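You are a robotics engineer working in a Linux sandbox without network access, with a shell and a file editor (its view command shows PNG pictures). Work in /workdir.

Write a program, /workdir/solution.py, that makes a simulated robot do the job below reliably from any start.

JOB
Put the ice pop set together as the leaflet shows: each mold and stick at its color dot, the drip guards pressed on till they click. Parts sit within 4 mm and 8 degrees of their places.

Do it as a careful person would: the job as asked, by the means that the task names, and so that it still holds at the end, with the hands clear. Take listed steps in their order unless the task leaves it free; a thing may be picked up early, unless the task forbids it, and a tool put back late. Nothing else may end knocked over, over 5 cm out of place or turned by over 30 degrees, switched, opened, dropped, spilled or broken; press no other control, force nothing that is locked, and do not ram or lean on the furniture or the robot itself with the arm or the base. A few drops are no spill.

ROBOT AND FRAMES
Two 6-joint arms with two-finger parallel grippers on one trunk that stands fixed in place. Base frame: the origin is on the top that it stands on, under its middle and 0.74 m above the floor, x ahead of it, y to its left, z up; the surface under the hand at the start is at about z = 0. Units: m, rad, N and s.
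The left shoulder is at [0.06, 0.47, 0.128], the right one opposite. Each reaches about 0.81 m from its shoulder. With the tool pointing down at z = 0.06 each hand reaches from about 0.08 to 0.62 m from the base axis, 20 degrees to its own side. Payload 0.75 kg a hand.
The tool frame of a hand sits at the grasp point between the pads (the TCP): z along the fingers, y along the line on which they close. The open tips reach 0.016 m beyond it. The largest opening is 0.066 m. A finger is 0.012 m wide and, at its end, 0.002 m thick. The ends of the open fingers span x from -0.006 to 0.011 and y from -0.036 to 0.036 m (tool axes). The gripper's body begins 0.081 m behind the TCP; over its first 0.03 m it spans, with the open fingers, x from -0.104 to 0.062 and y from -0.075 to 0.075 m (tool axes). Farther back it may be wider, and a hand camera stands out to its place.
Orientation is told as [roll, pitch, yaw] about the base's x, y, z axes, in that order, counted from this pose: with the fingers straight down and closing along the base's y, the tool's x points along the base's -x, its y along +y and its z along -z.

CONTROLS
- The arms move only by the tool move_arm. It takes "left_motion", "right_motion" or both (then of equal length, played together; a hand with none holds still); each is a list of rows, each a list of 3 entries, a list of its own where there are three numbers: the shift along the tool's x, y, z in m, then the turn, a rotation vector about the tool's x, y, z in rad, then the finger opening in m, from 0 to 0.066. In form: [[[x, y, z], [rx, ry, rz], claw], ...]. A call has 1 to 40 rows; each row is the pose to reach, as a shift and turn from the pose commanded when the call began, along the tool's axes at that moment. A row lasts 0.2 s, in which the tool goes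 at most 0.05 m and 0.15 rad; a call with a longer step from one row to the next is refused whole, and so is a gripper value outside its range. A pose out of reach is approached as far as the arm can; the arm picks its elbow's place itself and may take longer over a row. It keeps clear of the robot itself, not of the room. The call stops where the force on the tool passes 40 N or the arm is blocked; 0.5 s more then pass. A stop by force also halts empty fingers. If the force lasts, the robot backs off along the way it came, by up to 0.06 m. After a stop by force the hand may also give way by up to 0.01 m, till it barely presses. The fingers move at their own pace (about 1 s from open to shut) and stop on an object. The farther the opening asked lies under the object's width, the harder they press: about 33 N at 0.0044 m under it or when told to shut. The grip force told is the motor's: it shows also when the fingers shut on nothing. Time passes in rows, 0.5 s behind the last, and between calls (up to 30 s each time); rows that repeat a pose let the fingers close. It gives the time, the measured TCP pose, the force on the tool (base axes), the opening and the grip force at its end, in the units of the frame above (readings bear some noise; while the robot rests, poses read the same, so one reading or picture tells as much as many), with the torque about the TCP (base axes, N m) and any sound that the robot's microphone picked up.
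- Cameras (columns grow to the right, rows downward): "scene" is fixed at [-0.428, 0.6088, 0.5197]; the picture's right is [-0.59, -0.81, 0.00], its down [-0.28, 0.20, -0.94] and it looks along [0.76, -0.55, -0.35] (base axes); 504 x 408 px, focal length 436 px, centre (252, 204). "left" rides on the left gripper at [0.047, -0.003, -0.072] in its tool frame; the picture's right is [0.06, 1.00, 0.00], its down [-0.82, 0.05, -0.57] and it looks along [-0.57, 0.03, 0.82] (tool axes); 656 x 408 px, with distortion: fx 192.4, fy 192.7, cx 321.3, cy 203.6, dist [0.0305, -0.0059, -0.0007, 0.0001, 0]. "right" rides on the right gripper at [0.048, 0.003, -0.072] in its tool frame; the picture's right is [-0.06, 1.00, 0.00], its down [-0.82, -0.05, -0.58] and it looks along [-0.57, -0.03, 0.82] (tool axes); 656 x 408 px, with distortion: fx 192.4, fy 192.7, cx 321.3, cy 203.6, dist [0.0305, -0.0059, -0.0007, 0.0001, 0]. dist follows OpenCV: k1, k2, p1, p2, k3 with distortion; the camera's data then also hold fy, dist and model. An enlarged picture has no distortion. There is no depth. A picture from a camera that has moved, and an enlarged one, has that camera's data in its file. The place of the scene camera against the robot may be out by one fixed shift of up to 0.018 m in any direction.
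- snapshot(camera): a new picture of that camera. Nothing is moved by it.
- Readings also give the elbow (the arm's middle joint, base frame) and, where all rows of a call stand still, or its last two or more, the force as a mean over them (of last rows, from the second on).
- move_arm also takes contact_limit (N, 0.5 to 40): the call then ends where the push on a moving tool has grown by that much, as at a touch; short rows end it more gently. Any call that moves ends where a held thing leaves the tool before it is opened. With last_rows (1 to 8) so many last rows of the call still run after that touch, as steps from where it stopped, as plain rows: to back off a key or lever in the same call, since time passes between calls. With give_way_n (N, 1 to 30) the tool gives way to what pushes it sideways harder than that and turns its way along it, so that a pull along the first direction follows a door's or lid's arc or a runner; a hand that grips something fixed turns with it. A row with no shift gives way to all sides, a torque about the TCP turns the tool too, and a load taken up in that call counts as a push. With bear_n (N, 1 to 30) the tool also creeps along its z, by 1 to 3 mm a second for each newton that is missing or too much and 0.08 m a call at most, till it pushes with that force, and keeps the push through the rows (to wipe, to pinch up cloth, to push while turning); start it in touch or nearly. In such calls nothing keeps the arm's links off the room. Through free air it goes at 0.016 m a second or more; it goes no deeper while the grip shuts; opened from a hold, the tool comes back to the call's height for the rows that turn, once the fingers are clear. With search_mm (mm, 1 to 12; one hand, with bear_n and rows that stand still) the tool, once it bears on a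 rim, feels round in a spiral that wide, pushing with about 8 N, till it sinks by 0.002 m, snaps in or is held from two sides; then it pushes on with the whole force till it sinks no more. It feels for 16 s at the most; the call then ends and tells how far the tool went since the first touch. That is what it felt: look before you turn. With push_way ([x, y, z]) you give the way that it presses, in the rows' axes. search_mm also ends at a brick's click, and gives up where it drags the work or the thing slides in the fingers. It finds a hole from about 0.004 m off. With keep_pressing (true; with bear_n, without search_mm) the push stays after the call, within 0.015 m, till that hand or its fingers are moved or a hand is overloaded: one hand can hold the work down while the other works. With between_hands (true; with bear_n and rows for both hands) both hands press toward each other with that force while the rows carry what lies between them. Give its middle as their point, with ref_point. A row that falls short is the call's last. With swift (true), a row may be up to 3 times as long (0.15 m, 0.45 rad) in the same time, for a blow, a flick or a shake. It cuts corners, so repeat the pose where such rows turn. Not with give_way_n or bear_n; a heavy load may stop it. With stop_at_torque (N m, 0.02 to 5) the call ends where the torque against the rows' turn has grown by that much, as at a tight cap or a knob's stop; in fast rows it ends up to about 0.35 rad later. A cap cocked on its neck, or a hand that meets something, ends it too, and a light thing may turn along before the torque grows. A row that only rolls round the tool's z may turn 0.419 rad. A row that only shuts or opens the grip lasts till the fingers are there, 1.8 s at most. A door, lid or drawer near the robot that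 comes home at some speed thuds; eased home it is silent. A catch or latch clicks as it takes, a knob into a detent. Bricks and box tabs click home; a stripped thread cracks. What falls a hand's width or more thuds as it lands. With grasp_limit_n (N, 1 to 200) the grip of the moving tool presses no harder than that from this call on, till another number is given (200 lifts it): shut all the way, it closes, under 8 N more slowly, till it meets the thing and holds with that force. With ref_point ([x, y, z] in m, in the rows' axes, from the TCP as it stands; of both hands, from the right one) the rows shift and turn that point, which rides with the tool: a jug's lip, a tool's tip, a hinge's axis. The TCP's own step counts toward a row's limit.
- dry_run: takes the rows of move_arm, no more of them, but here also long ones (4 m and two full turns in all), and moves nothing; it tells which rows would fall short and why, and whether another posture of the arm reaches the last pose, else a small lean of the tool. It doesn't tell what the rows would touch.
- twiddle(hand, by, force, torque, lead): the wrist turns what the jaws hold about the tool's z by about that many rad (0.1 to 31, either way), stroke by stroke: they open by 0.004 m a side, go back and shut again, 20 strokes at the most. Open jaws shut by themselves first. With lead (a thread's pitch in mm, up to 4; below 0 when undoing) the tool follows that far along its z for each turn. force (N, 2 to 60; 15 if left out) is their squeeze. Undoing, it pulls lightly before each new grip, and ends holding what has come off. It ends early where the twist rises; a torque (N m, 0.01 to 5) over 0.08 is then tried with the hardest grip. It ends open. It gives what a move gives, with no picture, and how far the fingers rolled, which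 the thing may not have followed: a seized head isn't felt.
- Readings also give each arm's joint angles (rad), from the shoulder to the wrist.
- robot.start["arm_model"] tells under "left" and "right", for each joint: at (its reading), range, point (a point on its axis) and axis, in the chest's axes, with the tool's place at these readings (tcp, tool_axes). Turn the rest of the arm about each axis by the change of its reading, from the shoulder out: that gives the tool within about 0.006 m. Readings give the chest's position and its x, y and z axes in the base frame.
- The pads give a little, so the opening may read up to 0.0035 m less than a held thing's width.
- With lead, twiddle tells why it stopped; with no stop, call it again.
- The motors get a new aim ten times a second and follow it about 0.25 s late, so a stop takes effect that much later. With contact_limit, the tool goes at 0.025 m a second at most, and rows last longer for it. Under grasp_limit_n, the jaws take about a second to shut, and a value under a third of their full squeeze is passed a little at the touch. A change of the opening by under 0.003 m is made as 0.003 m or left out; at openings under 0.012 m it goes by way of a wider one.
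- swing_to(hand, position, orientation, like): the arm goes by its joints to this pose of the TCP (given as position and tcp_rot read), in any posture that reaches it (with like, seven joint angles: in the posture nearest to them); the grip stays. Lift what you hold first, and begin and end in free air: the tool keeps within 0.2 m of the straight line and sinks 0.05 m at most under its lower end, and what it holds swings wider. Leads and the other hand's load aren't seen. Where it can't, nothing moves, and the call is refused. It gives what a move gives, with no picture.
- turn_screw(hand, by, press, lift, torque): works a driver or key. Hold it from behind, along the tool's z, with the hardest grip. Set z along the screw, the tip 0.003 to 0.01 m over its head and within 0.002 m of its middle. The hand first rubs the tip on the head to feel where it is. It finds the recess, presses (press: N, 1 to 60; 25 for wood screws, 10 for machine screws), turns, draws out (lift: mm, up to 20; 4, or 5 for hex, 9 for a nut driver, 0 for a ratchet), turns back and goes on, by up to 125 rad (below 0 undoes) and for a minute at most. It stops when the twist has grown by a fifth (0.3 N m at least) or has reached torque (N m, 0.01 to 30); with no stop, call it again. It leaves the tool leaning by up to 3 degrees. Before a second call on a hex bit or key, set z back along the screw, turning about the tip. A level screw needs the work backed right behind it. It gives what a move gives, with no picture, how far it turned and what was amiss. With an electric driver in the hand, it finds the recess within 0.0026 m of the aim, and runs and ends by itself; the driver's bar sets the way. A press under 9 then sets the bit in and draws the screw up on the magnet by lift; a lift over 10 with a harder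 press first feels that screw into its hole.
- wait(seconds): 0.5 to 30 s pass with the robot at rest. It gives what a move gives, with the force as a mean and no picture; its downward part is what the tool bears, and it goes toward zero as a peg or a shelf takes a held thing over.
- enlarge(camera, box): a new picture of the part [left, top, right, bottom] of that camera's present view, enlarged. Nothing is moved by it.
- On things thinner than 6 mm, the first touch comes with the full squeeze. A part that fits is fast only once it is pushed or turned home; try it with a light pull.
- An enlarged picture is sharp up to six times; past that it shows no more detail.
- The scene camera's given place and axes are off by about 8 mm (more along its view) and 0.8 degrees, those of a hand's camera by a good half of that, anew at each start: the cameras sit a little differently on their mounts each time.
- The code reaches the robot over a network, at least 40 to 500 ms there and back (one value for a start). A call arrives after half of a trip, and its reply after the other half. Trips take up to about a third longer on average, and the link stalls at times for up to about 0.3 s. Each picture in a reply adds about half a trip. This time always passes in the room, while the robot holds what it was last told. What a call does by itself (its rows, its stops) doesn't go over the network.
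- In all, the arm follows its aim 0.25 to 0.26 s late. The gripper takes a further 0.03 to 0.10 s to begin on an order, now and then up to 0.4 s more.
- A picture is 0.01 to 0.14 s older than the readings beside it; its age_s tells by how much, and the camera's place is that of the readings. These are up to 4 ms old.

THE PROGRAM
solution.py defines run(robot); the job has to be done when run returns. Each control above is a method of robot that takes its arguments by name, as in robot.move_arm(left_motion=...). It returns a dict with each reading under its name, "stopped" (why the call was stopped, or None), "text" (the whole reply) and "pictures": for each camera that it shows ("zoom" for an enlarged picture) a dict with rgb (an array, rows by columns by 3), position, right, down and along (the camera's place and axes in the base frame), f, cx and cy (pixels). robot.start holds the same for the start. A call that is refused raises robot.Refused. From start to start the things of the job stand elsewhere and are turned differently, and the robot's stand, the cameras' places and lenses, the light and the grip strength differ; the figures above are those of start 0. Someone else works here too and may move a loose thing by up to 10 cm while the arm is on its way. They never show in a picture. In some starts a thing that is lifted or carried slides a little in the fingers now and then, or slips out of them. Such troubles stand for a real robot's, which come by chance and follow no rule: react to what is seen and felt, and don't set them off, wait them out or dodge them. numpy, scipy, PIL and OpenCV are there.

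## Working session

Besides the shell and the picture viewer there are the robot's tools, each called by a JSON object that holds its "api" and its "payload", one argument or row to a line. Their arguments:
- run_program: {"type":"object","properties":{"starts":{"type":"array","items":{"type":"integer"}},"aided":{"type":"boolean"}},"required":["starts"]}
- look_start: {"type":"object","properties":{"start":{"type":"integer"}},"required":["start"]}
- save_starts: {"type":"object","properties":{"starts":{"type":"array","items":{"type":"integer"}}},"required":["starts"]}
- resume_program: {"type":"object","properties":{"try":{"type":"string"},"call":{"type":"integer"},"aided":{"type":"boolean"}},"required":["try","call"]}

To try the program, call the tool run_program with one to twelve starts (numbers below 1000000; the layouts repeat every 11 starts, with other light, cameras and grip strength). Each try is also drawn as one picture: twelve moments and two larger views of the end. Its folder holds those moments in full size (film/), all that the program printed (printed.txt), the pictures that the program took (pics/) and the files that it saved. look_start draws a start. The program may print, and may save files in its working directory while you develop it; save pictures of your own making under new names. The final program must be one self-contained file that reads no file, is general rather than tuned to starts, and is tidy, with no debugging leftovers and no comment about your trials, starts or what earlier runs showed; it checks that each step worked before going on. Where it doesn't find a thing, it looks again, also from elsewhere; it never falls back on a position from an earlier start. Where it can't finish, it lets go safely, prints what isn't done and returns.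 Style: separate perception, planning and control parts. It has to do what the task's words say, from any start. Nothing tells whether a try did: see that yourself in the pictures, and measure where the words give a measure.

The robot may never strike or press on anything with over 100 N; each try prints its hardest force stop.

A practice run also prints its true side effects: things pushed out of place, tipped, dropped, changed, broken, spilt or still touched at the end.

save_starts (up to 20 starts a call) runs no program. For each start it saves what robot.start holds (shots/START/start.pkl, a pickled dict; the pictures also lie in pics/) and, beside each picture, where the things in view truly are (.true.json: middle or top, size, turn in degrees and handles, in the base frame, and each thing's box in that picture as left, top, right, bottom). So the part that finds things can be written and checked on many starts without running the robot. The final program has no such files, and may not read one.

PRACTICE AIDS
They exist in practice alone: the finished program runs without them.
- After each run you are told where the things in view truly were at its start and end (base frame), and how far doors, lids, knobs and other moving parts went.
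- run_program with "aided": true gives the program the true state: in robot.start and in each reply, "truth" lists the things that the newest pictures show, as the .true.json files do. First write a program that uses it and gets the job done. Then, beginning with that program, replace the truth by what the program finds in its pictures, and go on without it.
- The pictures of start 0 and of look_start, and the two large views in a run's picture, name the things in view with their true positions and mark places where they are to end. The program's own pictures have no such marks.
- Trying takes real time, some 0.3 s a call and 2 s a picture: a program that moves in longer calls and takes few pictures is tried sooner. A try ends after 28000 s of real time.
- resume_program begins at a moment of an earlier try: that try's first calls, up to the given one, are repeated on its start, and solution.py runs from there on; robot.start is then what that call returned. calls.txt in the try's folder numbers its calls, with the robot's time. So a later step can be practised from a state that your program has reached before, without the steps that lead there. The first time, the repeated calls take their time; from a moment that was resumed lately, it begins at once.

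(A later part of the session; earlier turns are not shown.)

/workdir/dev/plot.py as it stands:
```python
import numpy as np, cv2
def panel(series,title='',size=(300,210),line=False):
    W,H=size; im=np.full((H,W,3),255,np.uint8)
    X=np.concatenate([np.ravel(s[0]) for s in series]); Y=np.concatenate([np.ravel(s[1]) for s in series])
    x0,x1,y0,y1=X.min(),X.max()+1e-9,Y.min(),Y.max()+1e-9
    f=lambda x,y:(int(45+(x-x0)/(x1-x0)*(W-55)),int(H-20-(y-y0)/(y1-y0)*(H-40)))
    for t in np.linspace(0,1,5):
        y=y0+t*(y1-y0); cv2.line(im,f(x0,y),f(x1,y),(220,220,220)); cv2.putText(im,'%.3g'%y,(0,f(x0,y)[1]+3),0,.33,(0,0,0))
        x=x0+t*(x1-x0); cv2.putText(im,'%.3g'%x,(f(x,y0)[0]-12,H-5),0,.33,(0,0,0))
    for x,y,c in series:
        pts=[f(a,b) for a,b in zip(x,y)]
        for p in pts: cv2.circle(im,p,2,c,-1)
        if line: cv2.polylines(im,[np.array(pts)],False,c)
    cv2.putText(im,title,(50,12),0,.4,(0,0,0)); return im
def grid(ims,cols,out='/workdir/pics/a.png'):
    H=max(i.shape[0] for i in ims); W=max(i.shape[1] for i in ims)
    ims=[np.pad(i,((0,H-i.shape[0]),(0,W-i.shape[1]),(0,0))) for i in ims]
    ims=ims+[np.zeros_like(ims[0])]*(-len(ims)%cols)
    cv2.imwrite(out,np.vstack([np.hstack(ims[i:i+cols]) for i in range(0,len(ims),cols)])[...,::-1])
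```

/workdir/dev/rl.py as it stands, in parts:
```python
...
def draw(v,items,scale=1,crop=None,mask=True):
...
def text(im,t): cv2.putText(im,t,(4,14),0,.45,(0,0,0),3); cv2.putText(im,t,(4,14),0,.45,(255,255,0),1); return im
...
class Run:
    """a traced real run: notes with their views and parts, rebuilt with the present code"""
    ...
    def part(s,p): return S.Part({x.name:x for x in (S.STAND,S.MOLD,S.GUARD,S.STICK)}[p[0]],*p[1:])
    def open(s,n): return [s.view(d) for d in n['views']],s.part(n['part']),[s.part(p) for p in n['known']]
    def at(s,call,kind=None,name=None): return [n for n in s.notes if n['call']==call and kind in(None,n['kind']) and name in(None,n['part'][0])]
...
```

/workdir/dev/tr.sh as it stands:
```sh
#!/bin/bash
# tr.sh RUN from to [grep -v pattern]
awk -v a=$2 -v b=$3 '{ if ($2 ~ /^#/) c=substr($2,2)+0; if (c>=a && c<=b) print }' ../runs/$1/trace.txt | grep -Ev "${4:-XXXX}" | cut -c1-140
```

{"api": "run_program", "payload": {
  "starts": [100,101,102,103,104,105,106,107,108,109,110,111],
  "aided": true
}}

```text
start 100: the program ran to its end; ended at 1459 s after 571 calls; force stops 0; side effects: none; picture: runs/031_start100/film.png
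truly, at the start (base frame, m): ice pop stand middle [0.22, -0.049, 0.009], turned 155.0 degrees; ice pop mold middle [0.367, 0.343, 0.012], turned -92.0 degrees; ice pop stick middle [0.356, -0.315, 0.064], turned -91.0 degrees; ice pop mold middle [0.128, 0.093, 0.012], turned -162.0 degrees; ice pop stick middle [0.354, -0.442, 0.064], turned -91.0 degrees; ice pop mold middle [0.304, 0.122, 0.053], turned 87.0 degrees; ice pop stick middle [0.357, -0.253, 0.064], turned -91.0 degrees; ice pop mold middle [0.123, 0.218, 0.012], turned 12.0 degrees; ice pop stick middle [0.355, -0.38, 0.064], turned -91.0 degrees; drip guard middle [0.252, -0.253, 0.017], turned -91.0 degrees; drip guard middle [0.251, -0.315, 0.017], turned -91.0 degrees; drip guard middle [0.25, -0.377, 0.017], turned -91.0 degrees; drip guard middle [0.215, -0.46, 0.017], turned -64.0 degrees; stick board middle [0.3, -0.347, 0.022], turned -91.0 degrees; leaflet middle [0.578, -0.444, 0.133], turned -89.0 degrees; mold board middle [0.295, 0.197, 0.012], turned -88.0 degrees
truly, at the end (base frame, m): ice pop stand middle [0.221, -0.048, 0.009], turned 155.0 degrees; ice pop mold middle [0.302, -0.095, 0.049], turned 155.0 degrees; ice pop stick middle [0.302, -0.095, 0.085], turned -25.0 degrees; ice pop mold middle [0.246, -0.069, 0.049], turned 155.0 degrees; ice pop stick middle [0.245, -0.069, 0.085], turned -25.0 degrees; ice pop mold middle [0.189, -0.042, 0.049], turned 155.0 degrees; ice pop stick middle [0.189, -0.042, 0.085], turned -26.0 degrees; ice pop mold middle [0.133, -0.015, 0.049], turned -25.0 degrees; ice pop stick middle [0.133, -0.015, 0.085], turned 153.0 degrees; drip guard middle [0.189, -0.042, 0.096], turned 155.0 degrees; drip guard middle [0.133, -0.015,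 0.096], turned 154.0 degrees; drip guard middle [0.302, -0.095, 0.096], turned 155.0 degrees; drip guard middle [0.246, -0.069, 0.096], turned -25.0 degrees; stick board middle [0.3, -0.347, 0.022], turned -91.0 degrees; leaflet middle [0.578, -0.444, 0.133], turned -89.0 degrees; mold board middle [0.295, 0.197, 0.012], turned -88.0 degrees
#214 the right arm stopped: stopped in row 11 (right hand): the held thing left the to
#215 the orange mold slipped out.
#460 INJECTED drop of blue stick row 8/21 at [ 0.314 -0.193  0.286]
#460 the right arm stopped: the held thing left the tool.
#461 the blue stick slipped out.
#470 the green stick is not where it was.
#529 the part does not go in.
The ice pop set is put together.
calls 572 real 2142 s in calls 1642 s

start 101: the program ran to its end; ended at 1492 s after 592 calls; force stops 0; side effects: none; picture: runs/031_start101/film.png
truly, at the start (base frame, m): ice pop stand middle [0.212, -0.047, 0.009], turned 18.0 degrees; ice pop mold middle [0.402, 0.286, 0.053], turned -115.0 degrees; ice pop stick middle [0.367, -0.316, 0.064], turned -92.0 degrees; ice pop mold middle [0.257, 0.151, 0.053], turned -86.0 degrees; ice pop stick middle [0.362, -0.442, 0.064], turned -92.0 degrees; ice pop mold middle [0.361, 0.069, 0.012], turned -91.0 degrees; ice pop stick middle [0.37, -0.254, 0.064], turned -92.0 degrees; ice pop mold middle [0.301, 0.271, 0.053], turned -178.0 degrees; ice pop stick middle [0.365, -0.38, 0.064], turned -92.0 degrees; drip guard middle [0.305, -0.218, 0.015], turned -174.0 degrees; drip guard middle [0.262, -0.313, 0.017], turned -92.0 degrees; drip guard middle [0.217, -0.388, 0.017], turned 167.0 degrees; drip guard middle [0.23, -0.47, 0.015], turned -121.0 degrees; mold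 board middle [0.305, 0.197, 0.012], turned -86.0 degrees; stick board middle [0.311, -0.346, 0.022], turned -92.0 degrees; leaflet middle [0.576, -0.462, 0.133], turned -87.0 degrees
truly, at the end (base frame, m): ice pop stand middle [0.221, -0.043, 0.009], turned 17.0 degrees; ice pop mold middle [0.13, -0.062, 0.049], turned -163.0 degrees; ice pop stick middle [0.13, -0.062, 0.085], turned -164.0 degrees; ice pop mold middle [0.189, -0.044, 0.049], turned 17.0 degrees; ice pop stick middle [0.189, -0.044, 0.085], turned 18.0 degrees; ice pop mold middle [0.248, -0.027, 0.049], turned 17.0 degrees; ice pop stick middle [0.248, -0.027, 0.085], turned 17.0 degrees; ice pop mold middle [0.308, -0.008, 0.049], turned 17.0 degrees; ice pop stick middle [0.307, -0.008, 0.085], turned 17.0 degrees; drip guard middle [0.248, -0.027, 0.096], turned -163.0 degrees; drip guard middle [0.308, -0.008, 0.096], turned 17.0 degrees; drip guard middle [0.189, -0.044, 0.096], turned 17.0 degrees; drip guard middle [0.13, -0.062, 0.096], turned 16.0 degrees; stick board middle [0.311, -0.347, 0.022], turned -93.0 degrees; leaflet middle [0.576, -0.462, 0.133], turned -87.0 degrees; mold board middle [0.305, 0.198, 0.012], turned -86.0 degrees
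#198 the stand is not where it was.
#344 the part does not go in.
#442 INJECTED drop of red stick row 5/23 at [ 0.328 -0.255  0.269]
#442 the right arm stopped: the held thing left the tool.
#443 the red stick slipped out.
#537 the right arm stopped: stopped in row 27 (right hand): the held thing left the to
#538 the red stick slipped out.
The ice pop set is put together.
calls 593 real 2325 s in calls 1811 s

start 102: the program ran to its end; ended at 1133 s after 495 calls; force stops 0; side effects: none; picture: runs/031_start102/film.png
truly, at the start (base frame, m): ice pop stand middle [0.226, -0.001, 0.009], turned -164.0 degrees; ice pop mold middle [0.352, 0.292, 0.053], turned -90.0 degrees; ice pop stick middle [0.357, -0.245, 0.064], turned -82.0 degrees; ice pop mold middle [0.203, 0.2, 0.053], turned 169.0 degrees; ice pop stick middle [0.374, -0.37, 0.064], turned -82.0 degrees; ice pop mold middle [0.401, 0.183, 0.053], turned 142.0 degrees; ice pop stick middle [0.348, -0.184, 0.064], turned -82.0 degrees; ice pop mold middle [0.285, 0.332, 0.053], turned 71.0 degrees; ice pop stick middle [0.366, -0.309, 0.064], turned -82.0 degrees; drip guard middle [0.244, -0.2, 0.017], turned -82.0 degrees; drip guard middle [0.253, -0.261, 0.017], turned -82.0 degrees; drip guard middle [0.262, -0.322, 0.017], turned -82.0 degrees; drip guard middle [0.211, -0.407, 0.012], turned -166.0 degrees; stick board middle [0.307, -0.285, 0.022], turned -82.0 degrees; mold board middle [0.3, 0.25, 0.012], turned -90.0 degrees; leaflet middle [0.566, -0.409, 0.133], turned -94.0 degrees
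truly, at the end (base frame, m): ice pop stand middle [0.226, 0.0, 0.009], turned -164.0 degrees; ice pop mold middle [0.317, 0.017, 0.049], turned 15.0 degrees; ice pop stick middle [0.317, 0.017, 0.085], turned -165.0 degrees; ice pop mold middle [0.258, 0.0, 0.049], turned 16.0 degrees; ice pop stick middle [0.257, 0.0, 0.085], turned 16.0 degrees; ice pop mold middle [0.198, -0.016, 0.049], turned 15.0 degrees; ice pop stick middle [0.198, -0.016, 0.085], turned -164.0 degrees; ice pop mold middle [0.139, -0.032, 0.049], turned 16.0 degrees; ice pop stick middle [0.139, -0.032, 0.085], turned 16.0 degrees; drip guard middle [0.198, -0.016, 0.096], turned 16.0 degrees; drip guard middle [0.317, 0.017, 0.096], turned 15.0 degrees; drip guard middle [0.258, 0.0, 0.096], turned -164.0 degrees; drip guard middle [0.139, -0.032, 0.096], turned 16.0 degrees; stick board middle [0.307, -0.285, 0.022], turned -82.0 degrees; mold board middle [0.3, 0.25, 0.012], turned -90.0 degrees; leaflet middle [0.566, -0.409, 0.133], turned -94.0 degrees
#128 INJECTED drop of green mold row 4/25 at [0.379 0.147 0.216]
#128 the left arm stopped: the held thing left the tool.
#129 the green mold slipped out.
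#252 INJECTED drop of drip guard row 3/40 at [ 0.268 -0.306  0.101]
#252 the right arm stopped: the held thing left the tool.
#253 the drip guard slipped out.
#389 INJECTED drop of red stick row 6/21 at [ 0.361 -0.158  0.277]
#389 the right arm stopped: the held thing left the tool.
#390 the red stick slipped out.
The ice pop set is put together.
calls 496 real 1807 s in calls 1312 s

start 103: the program ran to its end; ended at 1412 s after 501 calls; force stops 0; side effects: none; picture: runs/031_start103/film.png
truly, at the start (base frame, m): ice pop stand middle [0.269, -0.061, 0.009], turned 106.0 degrees; ice pop mold middle [0.273, 0.276, 0.053], turned -153.0 degrees; ice pop stick middle [0.35, -0.318, 0.064], turned -90.0 degrees; ice pop mold middle [0.238, 0.081, 0.026], turned 106.0 degrees; ice pop stick middle [0.35, -0.444, 0.064], turned -90.0 degrees; ice pop mold middle [0.344, 0.153, 0.053], turned -82.0 degrees; ice pop stick middle [0.35, -0.256, 0.064], turned -90.0 degrees; ice pop mold middle [0.192, 0.205, 0.053], turned -90.0 degrees; ice pop stick middle [0.35, -0.382, 0.064], turned -90.0 degrees; drip guard middle [0.245, -0.257, 0.017], turned -90.0 degrees; drip guard middle [0.245, -0.319, 0.017], turned -90.0 degrees; drip guard middle [0.234, -0.375, 0.017], turned 101.0 degrees; drip guard middle [0.245, -0.443, 0.017], turned -90.0 degrees; stick board middle [0.295, -0.35, 0.022], turned -90.0 degrees; leaflet middle [0.57, -0.456, 0.133], turned -87.0 degrees; mold board middle [0.279, 0.221, 0.012], turned -76.0 degrees
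truly, at the end (base frame, m): ice pop stand middle [0.269, -0.061, 0.009], turned 106.0 degrees; ice pop mold middle [0.287, -0.153, 0.049], turned -74.0 degrees; ice pop stick middle [0.287, -0.153, 0.085], turned -74.0 degrees; ice pop mold middle [0.269, -0.093, 0.049], turned -73.0 degrees; ice pop stick middle [0.27, -0.092, 0.085], turned -73.0 degrees; ice pop mold middle [0.252, -0.033, 0.049], turned 106.0 degrees; ice pop stick middle [0.253, -0.033, 0.085], turned 107.0 degrees; ice pop mold middle [0.235, 0.026, 0.049], turned 106.0 degrees; ice pop stick middle [0.235, 0.026, 0.085], turned 106.0 degrees; drip guard middle [0.287, -0.153, 0.096], turned 106.0 degrees; drip guard middle [0.252, -0.033, 0.096], turned -74.0 degrees; drip guard middle [0.235, 0.026, 0.096], turned -74.0 degrees; drip guard middle [0.269, -0.093, 0.096], turned 107.0 degrees; stick board middle [0.295, -0.35, 0.022], turned -90.0 degrees; mold board middle [0.279, 0.221, 0.012], turned -76.0 degrees; leaflet middle [0.57, -0.456, 0.133], turned -87.0 degrees
#334 INJECTED drop of blue stick row 4/21 at [ 0.376 -0.323  0.253]
#334 the right arm stopped: the held thing left the tool.
#335 the blue stick slipped out.
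#422 the fingers missed the blue stick.
#463 the right arm stopped: stopped in row 6 (right hand): the held thing left the too
#464 the blue stick slipped out.
The ice pop set is put together.
calls 502 real 2237 s in calls 1546 s

start 104: the program ran to its end; ended at 1041 s after 474 calls; force stops 0; side effects: none; picture: runs/031_start104/film.png
truly, at the start (base frame, m): ice pop stand middle [0.215, -0.132, 0.009], turned 178.0 degrees; ice pop mold middle [0.38, 0.284, 0.053], turned 110.0 degrees; ice pop stick middle [0.36, -0.311, 0.064], turned -90.0 degrees; ice pop mold middle [0.197, 0.13, 0.053], turned 179.0 degrees; ice pop stick middle [0.361, -0.438, 0.064], turned -90.0 degrees; ice pop mold middle [0.321, 0.042, 0.012], turned -86.0 degrees; ice pop stick middle [0.36, -0.249, 0.064], turned -90.0 degrees; ice pop mold middle [0.234, 0.208, 0.053], turned -104.0 degrees; ice pop stick middle [0.36, -0.376, 0.064], turned -90.0 degrees; drip guard middle [0.255, -0.251, 0.017], turned -90.0 degrees; drip guard middle [0.255, -0.313, 0.017], turned -90.0 degrees; drip guard middle [0.255, -0.375, 0.017], turned -90.0 degrees; drip guard middle [0.195, -0.466, 0.013], turned -3.0 degrees; stick board middle [0.305, -0.344, 0.022], turned -90.0 degrees; mold board middle [0.3, 0.2, 0.012], turned -90.0 degrees; leaflet middle [0.548, -0.417, 0.133], turned -95.0 degrees
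truly, at the end (base frame, m): ice pop stand middle [0.214, -0.132, 0.009], turned 177.0 degrees; ice pop mold middle [0.306, -0.144, 0.049], turned -2.0 degrees; ice pop stick middle [0.306, -0.144, 0.085], turned -2.0 degrees; ice pop mold middle [0.245, -0.141, 0.049], turned 177.0 degrees; ice pop stick middle [0.245, -0.141, 0.085], turned -2.0 degrees; ice pop mold middle [0.183, -0.139, 0.049], turned -3.0 degrees; ice pop stick middle [0.183, -0.139, 0.085], turned 177.0 degrees; ice pop mold middle [0.12, -0.136, 0.049], turned 177.0 degrees; ice pop stick middle [0.121, -0.136, 0.085], turned -5.0 degrees; drip guard middle [0.245, -0.141, 0.096], turned 176.0 degrees; drip guard middle [0.183, -0.139, 0.096], turned 177.0 degrees; drip guard middle [0.12, -0.136, 0.096], turned -4.0 degrees; drip guard middle [0.306, -0.144, 0.096], turned 177.0 degrees; stick board middle [0.306, -0.344, 0.022], turned -90.0 degrees; leaflet middle [0.548, -0.417, 0.133], turned -95.0 degrees; mold board middle [0.3, 0.2, 0.012], turned -90.0 degrees
#265 INJECTED drop of drip guard row 3/19 at [ 0.276 -0.339  0.124]
#265 the right arm stopped: the held thing left the tool.
#266 the drip guard slipped out.
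#364 INJECTED drop of orange stick row 2/20 at [ 0.36  -0.425  0.21 ]
#364 the right arm stopped: the held thing left the tool.
#365 the orange stick slipped out.
The ice pop set is put together.
calls 475 real 1675 s in calls 1231 s

start 105: the program ran to its end; ended at 1439 s after 566 calls; force stops 0; side effects: none; picture: runs/031_start105/film.png
truly, at the start (base frame, m): ice pop stand middle [0.098, -0.107, 0.009], turned -119.0 degrees; ice pop mold middle [-0.118, 0.321, 0.012], turned -56.0 degrees; ice pop stick middle [0.358, -0.19, 0.064], turned -49.0 degrees; ice pop mold middle [0.05, 0.048, 0.023], turned 46.0 degrees; ice pop stick middle [0.44, -0.286, 0.064], turned -49.0 degrees; ice pop mold middle [0.126, 0.137, 0.012], turned -24.0 degrees; ice pop stick middle [0.318, -0.143, 0.064], turned -49.0 degrees; ice pop mold middle [-0.137, 0.127, 0.053], turned -44.0 degrees; ice pop stick middle [0.4, -0.239, 0.064], turned -49.0 degrees; drip guard middle [0.206, -0.225, 0.017], turned -169.0 degrees; drip guard middle [0.279, -0.259, 0.017], turned -49.0 degrees; drip guard middle [0.319, -0.306, 0.017], turned -49.0 degrees; drip guard middle [0.36, -0.353, 0.017], turned -49.0 degrees; stick board middle [0.337, -0.25, 0.022], turned -49.0 degrees; leaflet middle [0.549, -0.099, 0.133], turned -48.0 degrees
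truly, at the end (base frame, m): ice pop stand middle [0.097, -0.107, 0.009], turned -119.0 degrees; ice pop mold middle [0.15, -0.03, 0.049], turned 61.0 degrees; ice pop stick middle [0.15, -0.03, 0.085], turned 60.0 degrees; ice pop mold middle [0.119, -0.084, 0.049], turned -119.0 degrees; ice pop stick middle [0.119, -0.083, 0.085], turned 61.0 degrees; ice pop mold middle [0.089, -0.139, 0.049], turned -120.0 degrees; ice pop stick middle [0.089, -0.138, 0.085], turned -120.0 degrees; ice pop mold middle [0.058, -0.192, 0.049], turned -119.0 degrees; ice pop stick middle [0.058, -0.192, 0.085], turned 60.0 degrees; drip guard middle [0.089, -0.139, 0.096], turned 60.0 degrees; drip guard middle [0.119, -0.084, 0.096], turned -120.0 degrees; drip guard middle [0.15, -0.03, 0.096], turned 61.0 degrees; drip guard middle [0.058, -0.192, 0.096], turned -120.0 degrees; stick board middle [0.336, -0.249, 0.022], turned -49.0 degrees
#130 the green mold is not where it was.
#135 the right arm has no free way.
#191 INJECTED drop of green mold row 6/26 at [0.17  0.148 0.204]
#191 the left arm stopped: the held thing left the tool.
#192 the green mold slipped out.
#463 INJECTED drop of green stick row 7/21 at [ 0.215 -0.126  0.243]
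#463 the right arm stopped: the held thing left the tool.
#464 the green stick slipped out.
The ice pop set is put together.
calls 567 real 2277 s in calls 1733 s

start 106: the program ran to its end; ended at 1287 s after 573 calls; force stops 0; side effects: none; picture: runs/031_start106/film.png
truly, at the start (base frame, m): ice pop stand middle [0.214, -0.045, 0.009], turned 88.0 degrees; ice pop mold middle [0.268, 0.36, 0.012], turned -58.0 degrees; ice pop stick middle [0.362, -0.307, 0.064], turned -94.0 degrees; ice pop mold middle [0.246, 0.204, 0.053], turned 65.0 degrees; ice pop stick middle [0.354, -0.434, 0.064], turned -94.0 degrees; ice pop mold middle [0.356, 0.124, 0.053], turned 99.0 degrees; ice pop stick middle [0.366, -0.246, 0.064], turned -94.0 degrees; ice pop mold middle [0.207, 0.27, 0.053], turned -45.0 degrees; ice pop stick middle [0.358, -0.372, 0.064], turned -94.0 degrees; drip guard middle [0.261, -0.24, 0.017], turned -94.0 degrees; drip guard middle [0.223, -0.31, 0.017], turned -89.0 degrees; drip guard middle [0.194, -0.377, 0.014], turned -35.0 degrees; drip guard middle [0.283, -0.448, 0.017], turned -86.0 degrees; leaflet middle [0.574, -0.399, 0.133], turned -90.0 degrees; stick board middle [0.305, -0.336, 0.022], turned -94.0 degrees; mold board middle [0.3, 0.2, 0.012], turned -90.0 degrees
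truly, at the end (base frame, m): ice pop stand middle [0.214, -0.045, 0.009], turned 88.0 degrees; ice pop mold middle [0.203, -0.138, 0.049], turned -91.0 degrees; ice pop stick middle [0.203, -0.138, 0.085], turned -88.0 degrees; ice pop mold middle [0.205, -0.075, 0.049], turned -91.0 degrees; ice pop stick middle [0.205, -0.075, 0.085], turned -91.0 degrees; ice pop mold middle [0.207, -0.014, 0.049], turned 88.0 degrees; ice pop stick middle [0.207, -0.014, 0.085], turned 90.0 degrees; ice pop mold middle [0.208, 0.048, 0.049], turned -91.0 degrees; ice pop stick middle [0.208, 0.048, 0.085], turned -90.0 degrees; drip guard middle [0.203, -0.138, 0.096], turned 89.0 degrees; drip guard middle [0.207, -0.014, 0.096], turned -91.0 degrees; drip guard middle [0.205, -0.075, 0.096], turned -91.0 degrees; drip guard middle [0.208, 0.048, 0.096], turned 89.0 degrees; stick board middle [0.305, -0.336, 0.022], turned -94.0 degrees; leaflet middle [0.574, -0.399, 0.133], turned -90.0 degrees; mold board middle [0.3, 0.2, 0.012], turned -90.0 degrees
#100 INJECTED drop of orange mold row 6/17 at [0.235 0.075 0.237]
#100 the left arm stopped: the held thing left the tool.
#101 the orange mold slipped out.
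#296 the drip guard is not where it was.
#310 INJECTED drop of drip guard row 3/31 at [ 0.26  -0.285  0.089]
#310 the right arm stopped: the held thing left the tool.
#311 the drip guard slipped out.
#489 INJECTED drop of red stick row 8/31 at [ 0.322 -0.253  0.23 ]
#489 the right arm stopped: the held thing left the tool.
#490 the red stick slipped out.
The ice pop set is put together.
calls 574 real 2080 s in calls 1497 s

start 107: the program ran to its end; ended at 1145 s after 505 calls; force stops 0; side effects: none; picture: runs/031_start107/film.png
truly, at the start (base frame, m): ice pop stand middle [0.225, -0.063, 0.009], turned -2.0 degrees; ice pop mold middle [0.401, 0.336, 0.012], turned 71.0 degrees; ice pop stick middle [0.348, -0.313, 0.064], turned -86.0 degrees; ice pop mold middle [0.204, 0.142, 0.053], turned 62.0 degrees; ice pop stick middle [0.358, -0.439, 0.064], turned -86.0 degrees; ice pop mold middle [0.346, 0.037, 0.023], turned -14.0 degrees; ice pop stick middle [0.344, -0.251, 0.064], turned -86.0 degrees; ice pop mold middle [0.268, 0.29, 0.053], turned -97.0 degrees; ice pop stick middle [0.353, -0.377, 0.064], turned -86.0 degrees; drip guard middle [0.288, -0.217, 0.012], turned 95.0 degrees; drip guard middle [0.244, -0.322, 0.017], turned -86.0 degrees; drip guard middle [0.248, -0.383, 0.017], turned -86.0 degrees; drip guard middle [0.222, -0.45, 0.017], turned 74.0 degrees; stick board middle [0.296, -0.349, 0.022], turned -86.0 degrees; leaflet middle [0.546, -0.445, 0.133], turned -92.0 degrees; mold board middle [0.315, 0.203, 0.012], turned -97.0 degrees
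truly, at the end (base frame, m): ice pop stand middle [0.225, -0.061, 0.009], turned -2.0 degrees; ice pop mold middle [0.133, -0.049, 0.049], turned 178.0 degrees; ice pop stick middle [0.132, -0.049, 0.085], turned -3.0 degrees; ice pop mold middle [0.195, -0.051, 0.049], turned 178.0 degrees; ice pop stick middle [0.195, -0.051, 0.085], turned 178.0 degrees; ice pop mold middle [0.257, -0.054, 0.049], turned 178.0 degrees; ice pop stick middle [0.257, -0.054, 0.085], turned -2.0 degrees; ice pop mold middle [0.318, -0.057, 0.049], turned 178.0 degrees; ice pop stick middle [0.318, -0.057, 0.085], turned -1.0 degrees; drip guard middle [0.195, -0.051, 0.096], turned 178.0 degrees; drip guard middle [0.257, -0.054, 0.096], turned 177.0 degrees; drip guard middle [0.133, -0.049, 0.096], turned 177.0 degrees; drip guard middle [0.318, -0.057, 0.096], turned 179.0 degrees; stick board middle [0.295, -0.349, 0.022], turned -86.0 degrees; leaflet middle [0.546, -0.445, 0.133], turned -92.0 degrees; mold board middle [0.315, 0.203, 0.012], turned -97.0 degrees
#361 INJECTED drop of orange stick row 9/21 at [ 0.32  -0.229  0.319]
#361 the right arm stopped: the held thing left the tool.
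#362 the orange stick slipped out.
#424 the green stick is not where it was.
The ice pop set is put together.
calls 506 real 1813 s in calls 1359 s

start 108: the program ran to its end; ended at 1273 s after 564 calls; force stops 0; side effects: none; picture: runs/031_start108/film.png
truly, at the start (base frame, m): ice pop stand middle [0.216, -0.113, 0.009], turned 162.0 degrees; ice pop mold middle [0.477, 0.217, 0.023], turned -84.0 degrees; ice pop stick middle [0.355, -0.319, 0.064], turned -93.0 degrees; ice pop mold middle [0.25, 0.117, 0.053], turned -89.0 degrees; ice pop stick middle [0.347, -0.446, 0.064], turned -93.0 degrees; ice pop mold middle [0.358, 0.046, 0.012], turned 86.0 degrees; ice pop stick middle [0.359, -0.258, 0.064], turned -93.0 degrees; ice pop mold middle [0.301, 0.362, 0.023], turned -3.0 degrees; ice pop stick middle [0.351, -0.384, 0.064], turned -93.0 degrees; drip guard middle [0.194, -0.25, 0.014], turned 91.0 degrees; drip guard middle [0.25, -0.314, 0.017], turned -93.0 degrees; drip guard middle [0.223, -0.38, 0.017], turned -86.0 degrees; drip guard middle [0.24, -0.463, 0.017], turned -11.0 degrees; stick board middle [0.298, -0.348, 0.022], turned -93.0 degrees; leaflet middle [0.546, -0.428, 0.133], turned -92.0 degrees; mold board middle [0.3, 0.2, 0.012], turned -90.0 degrees
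truly, at the end (base frame, m): ice pop stand middle [0.216, -0.113, 0.009], turned 162.0 degrees; ice pop mold middle [0.302, -0.149, 0.049], turned 162.0 degrees; ice pop stick middle [0.302, -0.15, 0.085], turned -18.0 degrees; ice pop mold middle [0.243, -0.13, 0.049], turned -19.0 degrees; ice pop stick middle [0.243, -0.13, 0.085], turned -19.0 degrees; ice pop mold middle [0.184, -0.11, 0.049], turned -18.0 degrees; ice pop stick middle [0.184, -0.11, 0.085], turned 163.0 degrees; ice pop mold middle [0.125, -0.091, 0.049], turned 162.0 degrees; ice pop stick middle [0.125, -0.091, 0.085], turned -18.0 degrees; drip guard middle [0.125, -0.091, 0.096], turned 162.0 degrees; drip guard middle [0.243, -0.13, 0.096], turned 161.0 degrees; drip guard middle [0.302, -0.149, 0.096], turned -18.0 degrees; drip guard middle [0.184, -0.11, 0.096], turned 162.0 degrees; stick board middle [0.298, -0.348, 0.022], turned -94.0 degrees; leaflet middle [0.546, -0.428, 0.133], turned -92.0 degrees; mold board middle [0.3, 0.2, 0.012], turned -90.0 degrees
#145 the part does not go in.
#156 the part does not go in.
#166 the part does not go in.
#178 the part does not go in.
#329 INJECTED drop of drip guard row 2/16 at [ 0.209 -0.231  0.107]
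#329 the right arm stopped: the held thing left the tool.
#330 the drip guard slipped out.
#437 INJECTED drop of green stick row 8/17 at [ 0.261 -0.153  0.258]
#437 the right arm stopped: the held thing left the tool.
#438 the green stick slipped out.
The ice pop set is put together.
calls 565 real 2012 s in calls 1503 s

start 109: the program ran to its end; ended at 1280 s after 467 calls; force stops 0; side effects: none; picture: runs/031_start109/film.png
truly, at the start (base frame, m): ice pop stand middle [0.215, -0.088, 0.009], turned -143.0 degrees; ice pop mold middle [0.314, 0.271, 0.053], turned -85.0 degrees; ice pop stick middle [0.349, -0.328, 0.064], turned -90.0 degrees; ice pop mold middle [0.127, 0.19, 0.012], turned -10.0 degrees; ice pop stick middle [0.349, -0.455, 0.064], turned -90.0 degrees; ice pop mold middle [0.325, 0.042, 0.023], turned -138.0 degrees; ice pop stick middle [0.349, -0.266, 0.064], turned -90.0 degrees; ice pop mold middle [0.183, 0.345, 0.012], turned 101.0 degrees; ice pop stick middle [0.349, -0.393, 0.064], turned -90.0 degrees; drip guard middle [0.206, -0.253, 0.017], turned -90.0 degrees; drip guard middle [0.244, -0.329, 0.017], turned -90.0 degrees; drip guard middle [0.244, -0.391, 0.017], turned -90.0 degrees; drip guard middle [0.2, -0.463, 0.017], turned 109.0 degrees; leaflet middle [0.541, -0.405, 0.133], turned -83.0 degrees; stick board middle [0.294, -0.36, 0.022], turned -90.0 degrees; mold board middle [0.3, 0.2, 0.012], turned -90.0 degrees
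truly, at the end (base frame, m): ice pop stand middle [0.218, -0.086, 0.009], turned -143.0 degrees; ice pop mold middle [0.297, -0.037, 0.049], turned 37.0 degrees; ice pop stick middle [0.297, -0.037, 0.085], turned 37.0 degrees; ice pop mold middle [0.247, -0.073, 0.049], turned 37.0 degrees; ice pop stick middle [0.409, -0.406, 0.005], turned -91.0 degrees; ice pop mold middle [0.198, -0.111, 0.049], turned 37.0 degrees; ice pop stick middle [0.198, -0.111, 0.085], turned 36.0 degrees; ice pop mold middle [0.148, -0.148, 0.049], turned 37.0 degrees; ice pop stick middle [0.147, -0.148, 0.085], turned 37.0 degrees; drip guard middle [0.247, -0.073, 0.096], turned 37.0 degrees; drip guard middle [0.297, -0.037, 0.096], turned -143.0 degrees; drip guard middle [0.148, -0.148, 0.096], turned -142.0 degrees; drip guard middle [0.198, -0.111, 0.096], turned -144.0 degrees; stick board middle [0.294, -0.36, 0.022], turned -90.0 degrees; leaflet middle [0.541, -0.405, 0.133], turned -83.0 degrees; mold board middle [0.3, 0.2, 0.012], turned -90.0 degrees
#321 INJECTED drop of drip guard row 10/21 at [ 0.269 -0.247  0.201]
#321 the right arm stopped: the held thing left the tool.
#322 the drip guard slipped out.
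#446 INJECTED drop of orange stick row 5/24 at [ 0.369 -0.366  0.234]
#446 the right arm stopped: the held thing left the tool.
#447 the orange stick slipped out.
Not done: no stick sits at the orange dot.
calls 468 real 2010 s in calls 1504 s

start 110: the program ran to its end; ended at 1260 s after 481 calls; force stops 0; side effects: none; picture: runs/031_start110/film.png
truly, at the start (base frame, m): ice pop stand middle [0.239, -0.045, 0.009], turned 107.0 degrees; ice pop mold middle [0.472, 0.3, 0.012], turned -170.0 degrees; ice pop stick middle [0.35, -0.318, 0.064], turned -90.0 degrees; ice pop mold middle [0.216, 0.189, 0.053], turned 94.0 degrees; ice pop stick middle [0.35, -0.444, 0.064], turned -90.0 degrees; ice pop mold middle [0.352, 0.158, 0.053], turned -90.0 degrees; ice pop stick middle [0.35, -0.256, 0.064], turned -90.0 degrees; ice pop mold middle [0.275, 0.279, 0.053], turned -139.0 degrees; ice pop stick middle [0.35, -0.382, 0.064], turned -90.0 degrees; drip guard middle [0.262, -0.239, 0.017], turned -179.0 degrees; drip guard middle [0.245, -0.319, 0.017], turned -90.0 degrees; drip guard middle [0.285, -0.392, 0.017], turned -124.0 degrees; drip guard middle [0.201, -0.481, 0.013], turned -109.0 degrees; mold board middle [0.3, 0.2, 0.012], turned -90.0 degrees; stick board middle [0.295, -0.35, 0.022], turned -90.0 degrees; leaflet middle [0.554, -0.396, 0.133], turned -89.0 degrees
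truly, at the end (base frame, m): ice pop stand middle [0.239, -0.045, 0.009], turned 107.0 degrees; ice pop mold middle [0.258, -0.137, 0.049], turned -73.0 degrees; ice pop stick middle [0.259, -0.137, 0.085], turned -72.0 degrees; ice pop mold middle [0.241, -0.077, 0.049], turned 107.0 degrees; ice pop stick middle [0.241, -0.077, 0.085], turned -73.0 degrees; ice pop mold middle [0.223, -0.018, 0.049], turned 107.0 degrees; ice pop stick middle [0.222, -0.019, 0.085], turned -75.0 degrees; ice pop mold middle [0.205, 0.042, 0.049], turned -73.0 degrees; ice pop stick middle [0.389, -0.239, 0.011], turned 68.0 degrees; drip guard middle [0.258, -0.137, 0.096], turned -72.0 degrees; drip guard middle [0.205, 0.042, 0.096], turned -73.0 degrees; drip guard middle [0.223, -0.018, 0.096], turned 106.0 degrees; drip guard middle [0.241, -0.077, 0.096], turned 107.0 degrees; stick board middle [0.295, -0.351, 0.022], turned -90.0 degrees; leaflet middle [0.554, -0.396, 0.133], turned -89.0 degrees; mold board middle [0.3, 0.2, 0.012], turned -90.0 degrees
#114 the part does not go in.
#140 INJECTED drop of green mold row 2/15 at [0.344 0.146 0.178]
#140 the left arm stopped: the held thing left the tool.
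#141 the green mold slipped out.
#198 the red mold is not where it was.
#460 INJECTED drop of blue stick row 5/21 at [ 0.376 -0.27   0.256]
#460 the right arm stopped: the held thing left the tool.
#461 the blue stick slipped out.
Not done: no stick sits at the blue dot.
calls 482 real 1917 s in calls 1421 s

start 111: the program ran to its end; ended at 1323 s after 531 calls; force stops 0; side effects: none; picture: runs/031_start111/film.png
truly, at the start (base frame, m): ice pop stand middle [0.22, -0.049, 0.009], turned 155.0 degrees; ice pop mold middle [0.367, 0.343, 0.012], turned -92.0 degrees; ice pop stick middle [0.356, -0.316, 0.064], turned -91.0 degrees; ice pop mold middle [0.128, 0.093, 0.012], turned -162.0 degrees; ice pop stick middle [0.354, -0.442, 0.064], turned -91.0 degrees; ice pop mold middle [0.304, 0.122, 0.053], turned 87.0 degrees; ice pop stick middle [0.357, -0.254, 0.064], turned -91.0 degrees; ice pop mold middle [0.123, 0.218, 0.012], turned 12.0 degrees; ice pop stick middle [0.355, -0.38, 0.064], turned -91.0 degrees; drip guard middle [0.251, -0.253, 0.017], turned -91.0 degrees; drip guard middle [0.251, -0.315, 0.017], turned -91.0 degrees; drip guard middle [0.25, -0.377, 0.017], turned -91.0 degrees; drip guard middle [0.215, -0.46, 0.017], turned -65.0 degrees; leaflet middle [0.578, -0.444, 0.133], turned -89.0 degrees; stick board middle [0.3, -0.347, 0.022], turned -91.0 degrees; mold board middle [0.295, 0.196, 0.012], turned -88.0 degrees
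truly, at the end (base frame, m): ice pop stand middle [0.222, -0.049, 0.009], turned 155.0 degrees; ice pop mold middle [0.303, -0.095, 0.049], turned 155.0 degrees; ice pop stick middle [0.303, -0.095, 0.085], turned 154.0 degrees; ice pop mold middle [0.247, -0.07, 0.049], turned 156.0 degrees; ice pop stick middle [0.247, -0.07, 0.085], turned -26.0 degrees; ice pop mold middle [0.191, -0.044, 0.049], turned 155.0 degrees; ice pop stick middle [0.19, -0.044, 0.085], turned 155.0 degrees; ice pop mold middle [0.134, -0.017, 0.049], turned 155.0 degrees; ice pop stick middle [0.133, -0.018, 0.085], turned -25.0 degrees; drip guard middle [0.303, -0.095, 0.096], turned 154.0 degrees; drip guard middle [0.247, -0.07, 0.096], turned 155.0 degrees; drip guard middle [0.134, -0.017, 0.096], turned 155.0 degrees; drip guard middle [0.191, -0.044, 0.096], turned -25.0 degrees; stick board middle [0.3, -0.347, 0.022], turned -91.0 degrees; leaflet middle [0.578, -0.444, 0.133], turned -89.0 degrees; mold board middle [0.295, 0.196, 0.012], turned -88.0 degrees
#400 INJECTED drop of red stick row 2/17 at [ 0.356 -0.305  0.206]
#400 the right arm stopped: the held thing left the tool.
#401 the red stick slipped out.
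The ice pop set is put together.
calls 532 real 2113 s in calls 1588 s
```

```bash
cd /workdir/dev; export OMP_NUM_THREADS=1; for s in 109 110; do ./tr.sh 031_start$s 446 600 "in hand|refit stand" | tail -8; done; echo; ./tr.sh 031_start100 460 476; echo; ./tr.sh 031_start107 412 432; echo;  ./tr.sh 031_start110 190 204; echo; ./tr.sh 031_start101 185 203
python - <<'E'
import rl,sys,cv2,numpy as np
from plot import grid
ims=[]
for run in ('031_start109','031_start110'):
    R=rl.Run(run); n=[n for n in R.notes if n['kind']=='identify'][-1]; V,part,known=R.open(n)
    for v in V[:2]: ims.append(rl.text(rl.draw(v,[(part.shape,n['pose'])],1,None,False),run))
for run,c in (('031_start100',470),('031_start107',424)):
    R=rl.Run(run); n=[n for n in R.at(c) if n['kind']=='refit'][-1]; V,part,known=R.open(n)
    ims.append(rl.text(rl.draw(V[0],[(part.shape,n['pose'])],1,None,False),run))
grid([cv2.resize(i,None,fx=.8,fy=.8) for i in ims],3,'/workdir/pics/a.png')
E
```

```text
1211 #454 identify orange stick at 405 -404 11: 409 -409 6 tilt 90 q0.90 f0.97 a0.82 c1.00 n239 views 2 (5.1s)
1228 #458 identify orange stick at 405 -399 11: 410 -410 4 tilt 89 q0.86 f0.97 a0.84 c0.98 n226 views 2 (5.2s)
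1246 #462 identify orange stick at 405 -399 11: 410 -410 4 tilt 89 q0.85 f0.98 a0.85 c0.99 n223 views 2 (15.7s)
1264 #466 identify orange stick at 405 -404 11: 410 -410 4 tilt 89 q0.86 f1.00 a0.85 c0.99 n213 views 2 (4.0s)
Not done: no stick sits at the orange dot.
calls 468 real 2010 s in calls 1504 s
Trouble: the right arm stopped: the held thing left the tool.
Trouble: the blue stick slipped out.
1196 #468 identify blue stick at 387 -237 24: 388 -244 10 tilt 96 q0.79 f0.95 a0.79 c0.99 n201 views 2 (9.7s)
1213 #472 identify blue stick at 387 -237 24: 387 -244 14 tilt 97 q0.80 f0.98 a0.86 c0.96 n203 views 2 (3.6s)
1229 #476 identify blue stick at 387 -244 11: 388 -244 10 tilt 96 q0.78 f0.93 a0.80 c0.98 n197 views 2 (6.5s)
1244 #480 identify blue stick at 387 -237 24: 388 -244 11 tilt 94 q0.80 f0.99 a0.87 c0.96 n201 views 2 (16.1s)
Not done: no stick sits at the blue dot.
calls 482 real 1917 s in calls 1421 s

1210 #468 identify blue stick at 280 -184 5: 278 -190 10 tilt 83 q0.87 f0.99 a0.84 c0.97 n230 views 2 (4.0s)
1210 #468 plan green stick slot 2 right w10 grasp-tilt 12 cost 0.6  (4.0s)
1226 #470   refit green stick q0.41 f0.34 a0.21 c1.00 n23 d 0.4 -0.4 -1.2 deg 1.5 -0.6 0.8 
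Trouble: the green stick is not where it was.
1234 #474 identify green stick at 360 -255 64: 359 -254 64 tilt 5 q0.90 f0.92 a0.78 c0.97 n109 views 2 (7.8s)
1234 #474 plan green stick slot 2 right w10 grasp-tilt 12 cost 0.5  (2.9s)
1249 #476   refit green stick q0.92 f0.93 a0.69 c1.00 n56 d -0.4 -1.5 -0.7 deg -0.8 0.4 0.2 

 928 #415   in hand q0.95 f0.95 a0.65 c1.00 n99 d -0.0 0.0 -0.0 deg 0.0 0.0 -0.1 
 928 #415   refit stand q0.90 f0.94 a0.29 c1.00 n98 d -0.1 -0.5 0.1 deg 0.1 -0.1 0.0 
 928 #415   refit drip guard q0.93 f0.99 a0.75 c1.00 n205 d -0.0 -0.2 -0.3 deg 0.0 -0.0 -0.0 
 937 #419   in hand q0.92 f0.84 a0.38 c1.00 n52 d -0.1 0.3 0.1 deg 0.0 0.1 -0.0 
 942 #422   refit stand q0.87 f0.94 a0.47 c1.00 n154 d 0.1 0.4 -0.2 deg -0.1 -0.0 -0.0 
 942 #422   refit blue stick q0.92 f0.96 a0.41 c1.00 n40 d 0.1 0.7 -0.2 deg -0.0 0.0 0.2 
 942 #422 plan green stick slot 2 right w10 grasp-tilt 12 cost 0.4  (2.0s)
 950 #424   refit green stick q0.43 f0.09 a-0.01 c1.00 n23 d 1.7 -1.6 -0.5 deg 0.5 0.9 -0.0 
Trouble: the green stick is not where it was.
 957 #428 identify green stick at 350 -255 64: 348 -254 63 tilt 4 q0.88 f0.89 a0.76 c0.97 n109 views 2 (2.8s)
 957 #428 plan green stick slot 2 right w10 grasp-tilt 20 cost 0.9  (2.3s)
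 971 #430   refit green stick q0.94 f0.94 a0.69 c1.00 n62 d 0.9 -1.3 -0.3 deg -0.1 -1.5 0.4 

 555 #192   in hand q0.58 f0.75 a0.00 c1.00 n0 d 0.0 0.0 0.0 deg 0.0 0.0 0.0 
 561 #195   refit stand q0.89 f0.84 a0.06 c1.00 n31 d 0.1 -1.2 -0.1 deg -0.0 -0.0 -0.0 
 561 #195   refit green mold q0.83 f0.90 a0.37 c1.00 n69 d 1.8 0.1 0.3 deg -0.0 -0.1 1.8 
 561 #195 plan red mold slot 0 left w50 grasp-tilt 65 cost 4.1 via 450 -55 44 
 572 #198   refit red mold q0.03 f0.03 a0.00 c1.00 n0 d 0.0 0.0 0.0 deg -0.1 -2.7 -1.2 
Trouble: the red mold is not where it was.
 580 #202 identify red mold at 427 359 23: 425 378 14 tilt 89 q0.96 f0.99 a0.72 c0.99 n131 views 2 (2.3s)
 580 #202 plan red mold slot 0 left w50 grasp-tilt 52 cost 3.8 via 410 -50 44 
 592 #204   refit red mold q0.79 f0.98 a0.73 c1.00 n125 d -0.3 1.5 0.4 deg 0.3 -2.2 -0.6 

 536 #190   in hand q0.91 f0.98 a0.69 c1.00 n98 d 0.4 -0.5 -0.6 deg -1.0 0.0 -0.0 
 536 #190   refit stand q0.87 f0.88 a0.12 c1.00 n47 d -1.6 -0.3 -0.1 deg -0.0 0.0 0.1 
 548 #197   in hand q0.92 f0.57 a0.25 c1.00 n61 d 0.4 -0.3 0.1 deg -0.6 -0.0 -0.0 
 548 #197   refit stand q0.58 f0.53 a0.00 c1.00 n0 d 0.0 0.0 0.0 deg 0.0 0.0 0.0 
Trouble: the stand is not where it was.
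```

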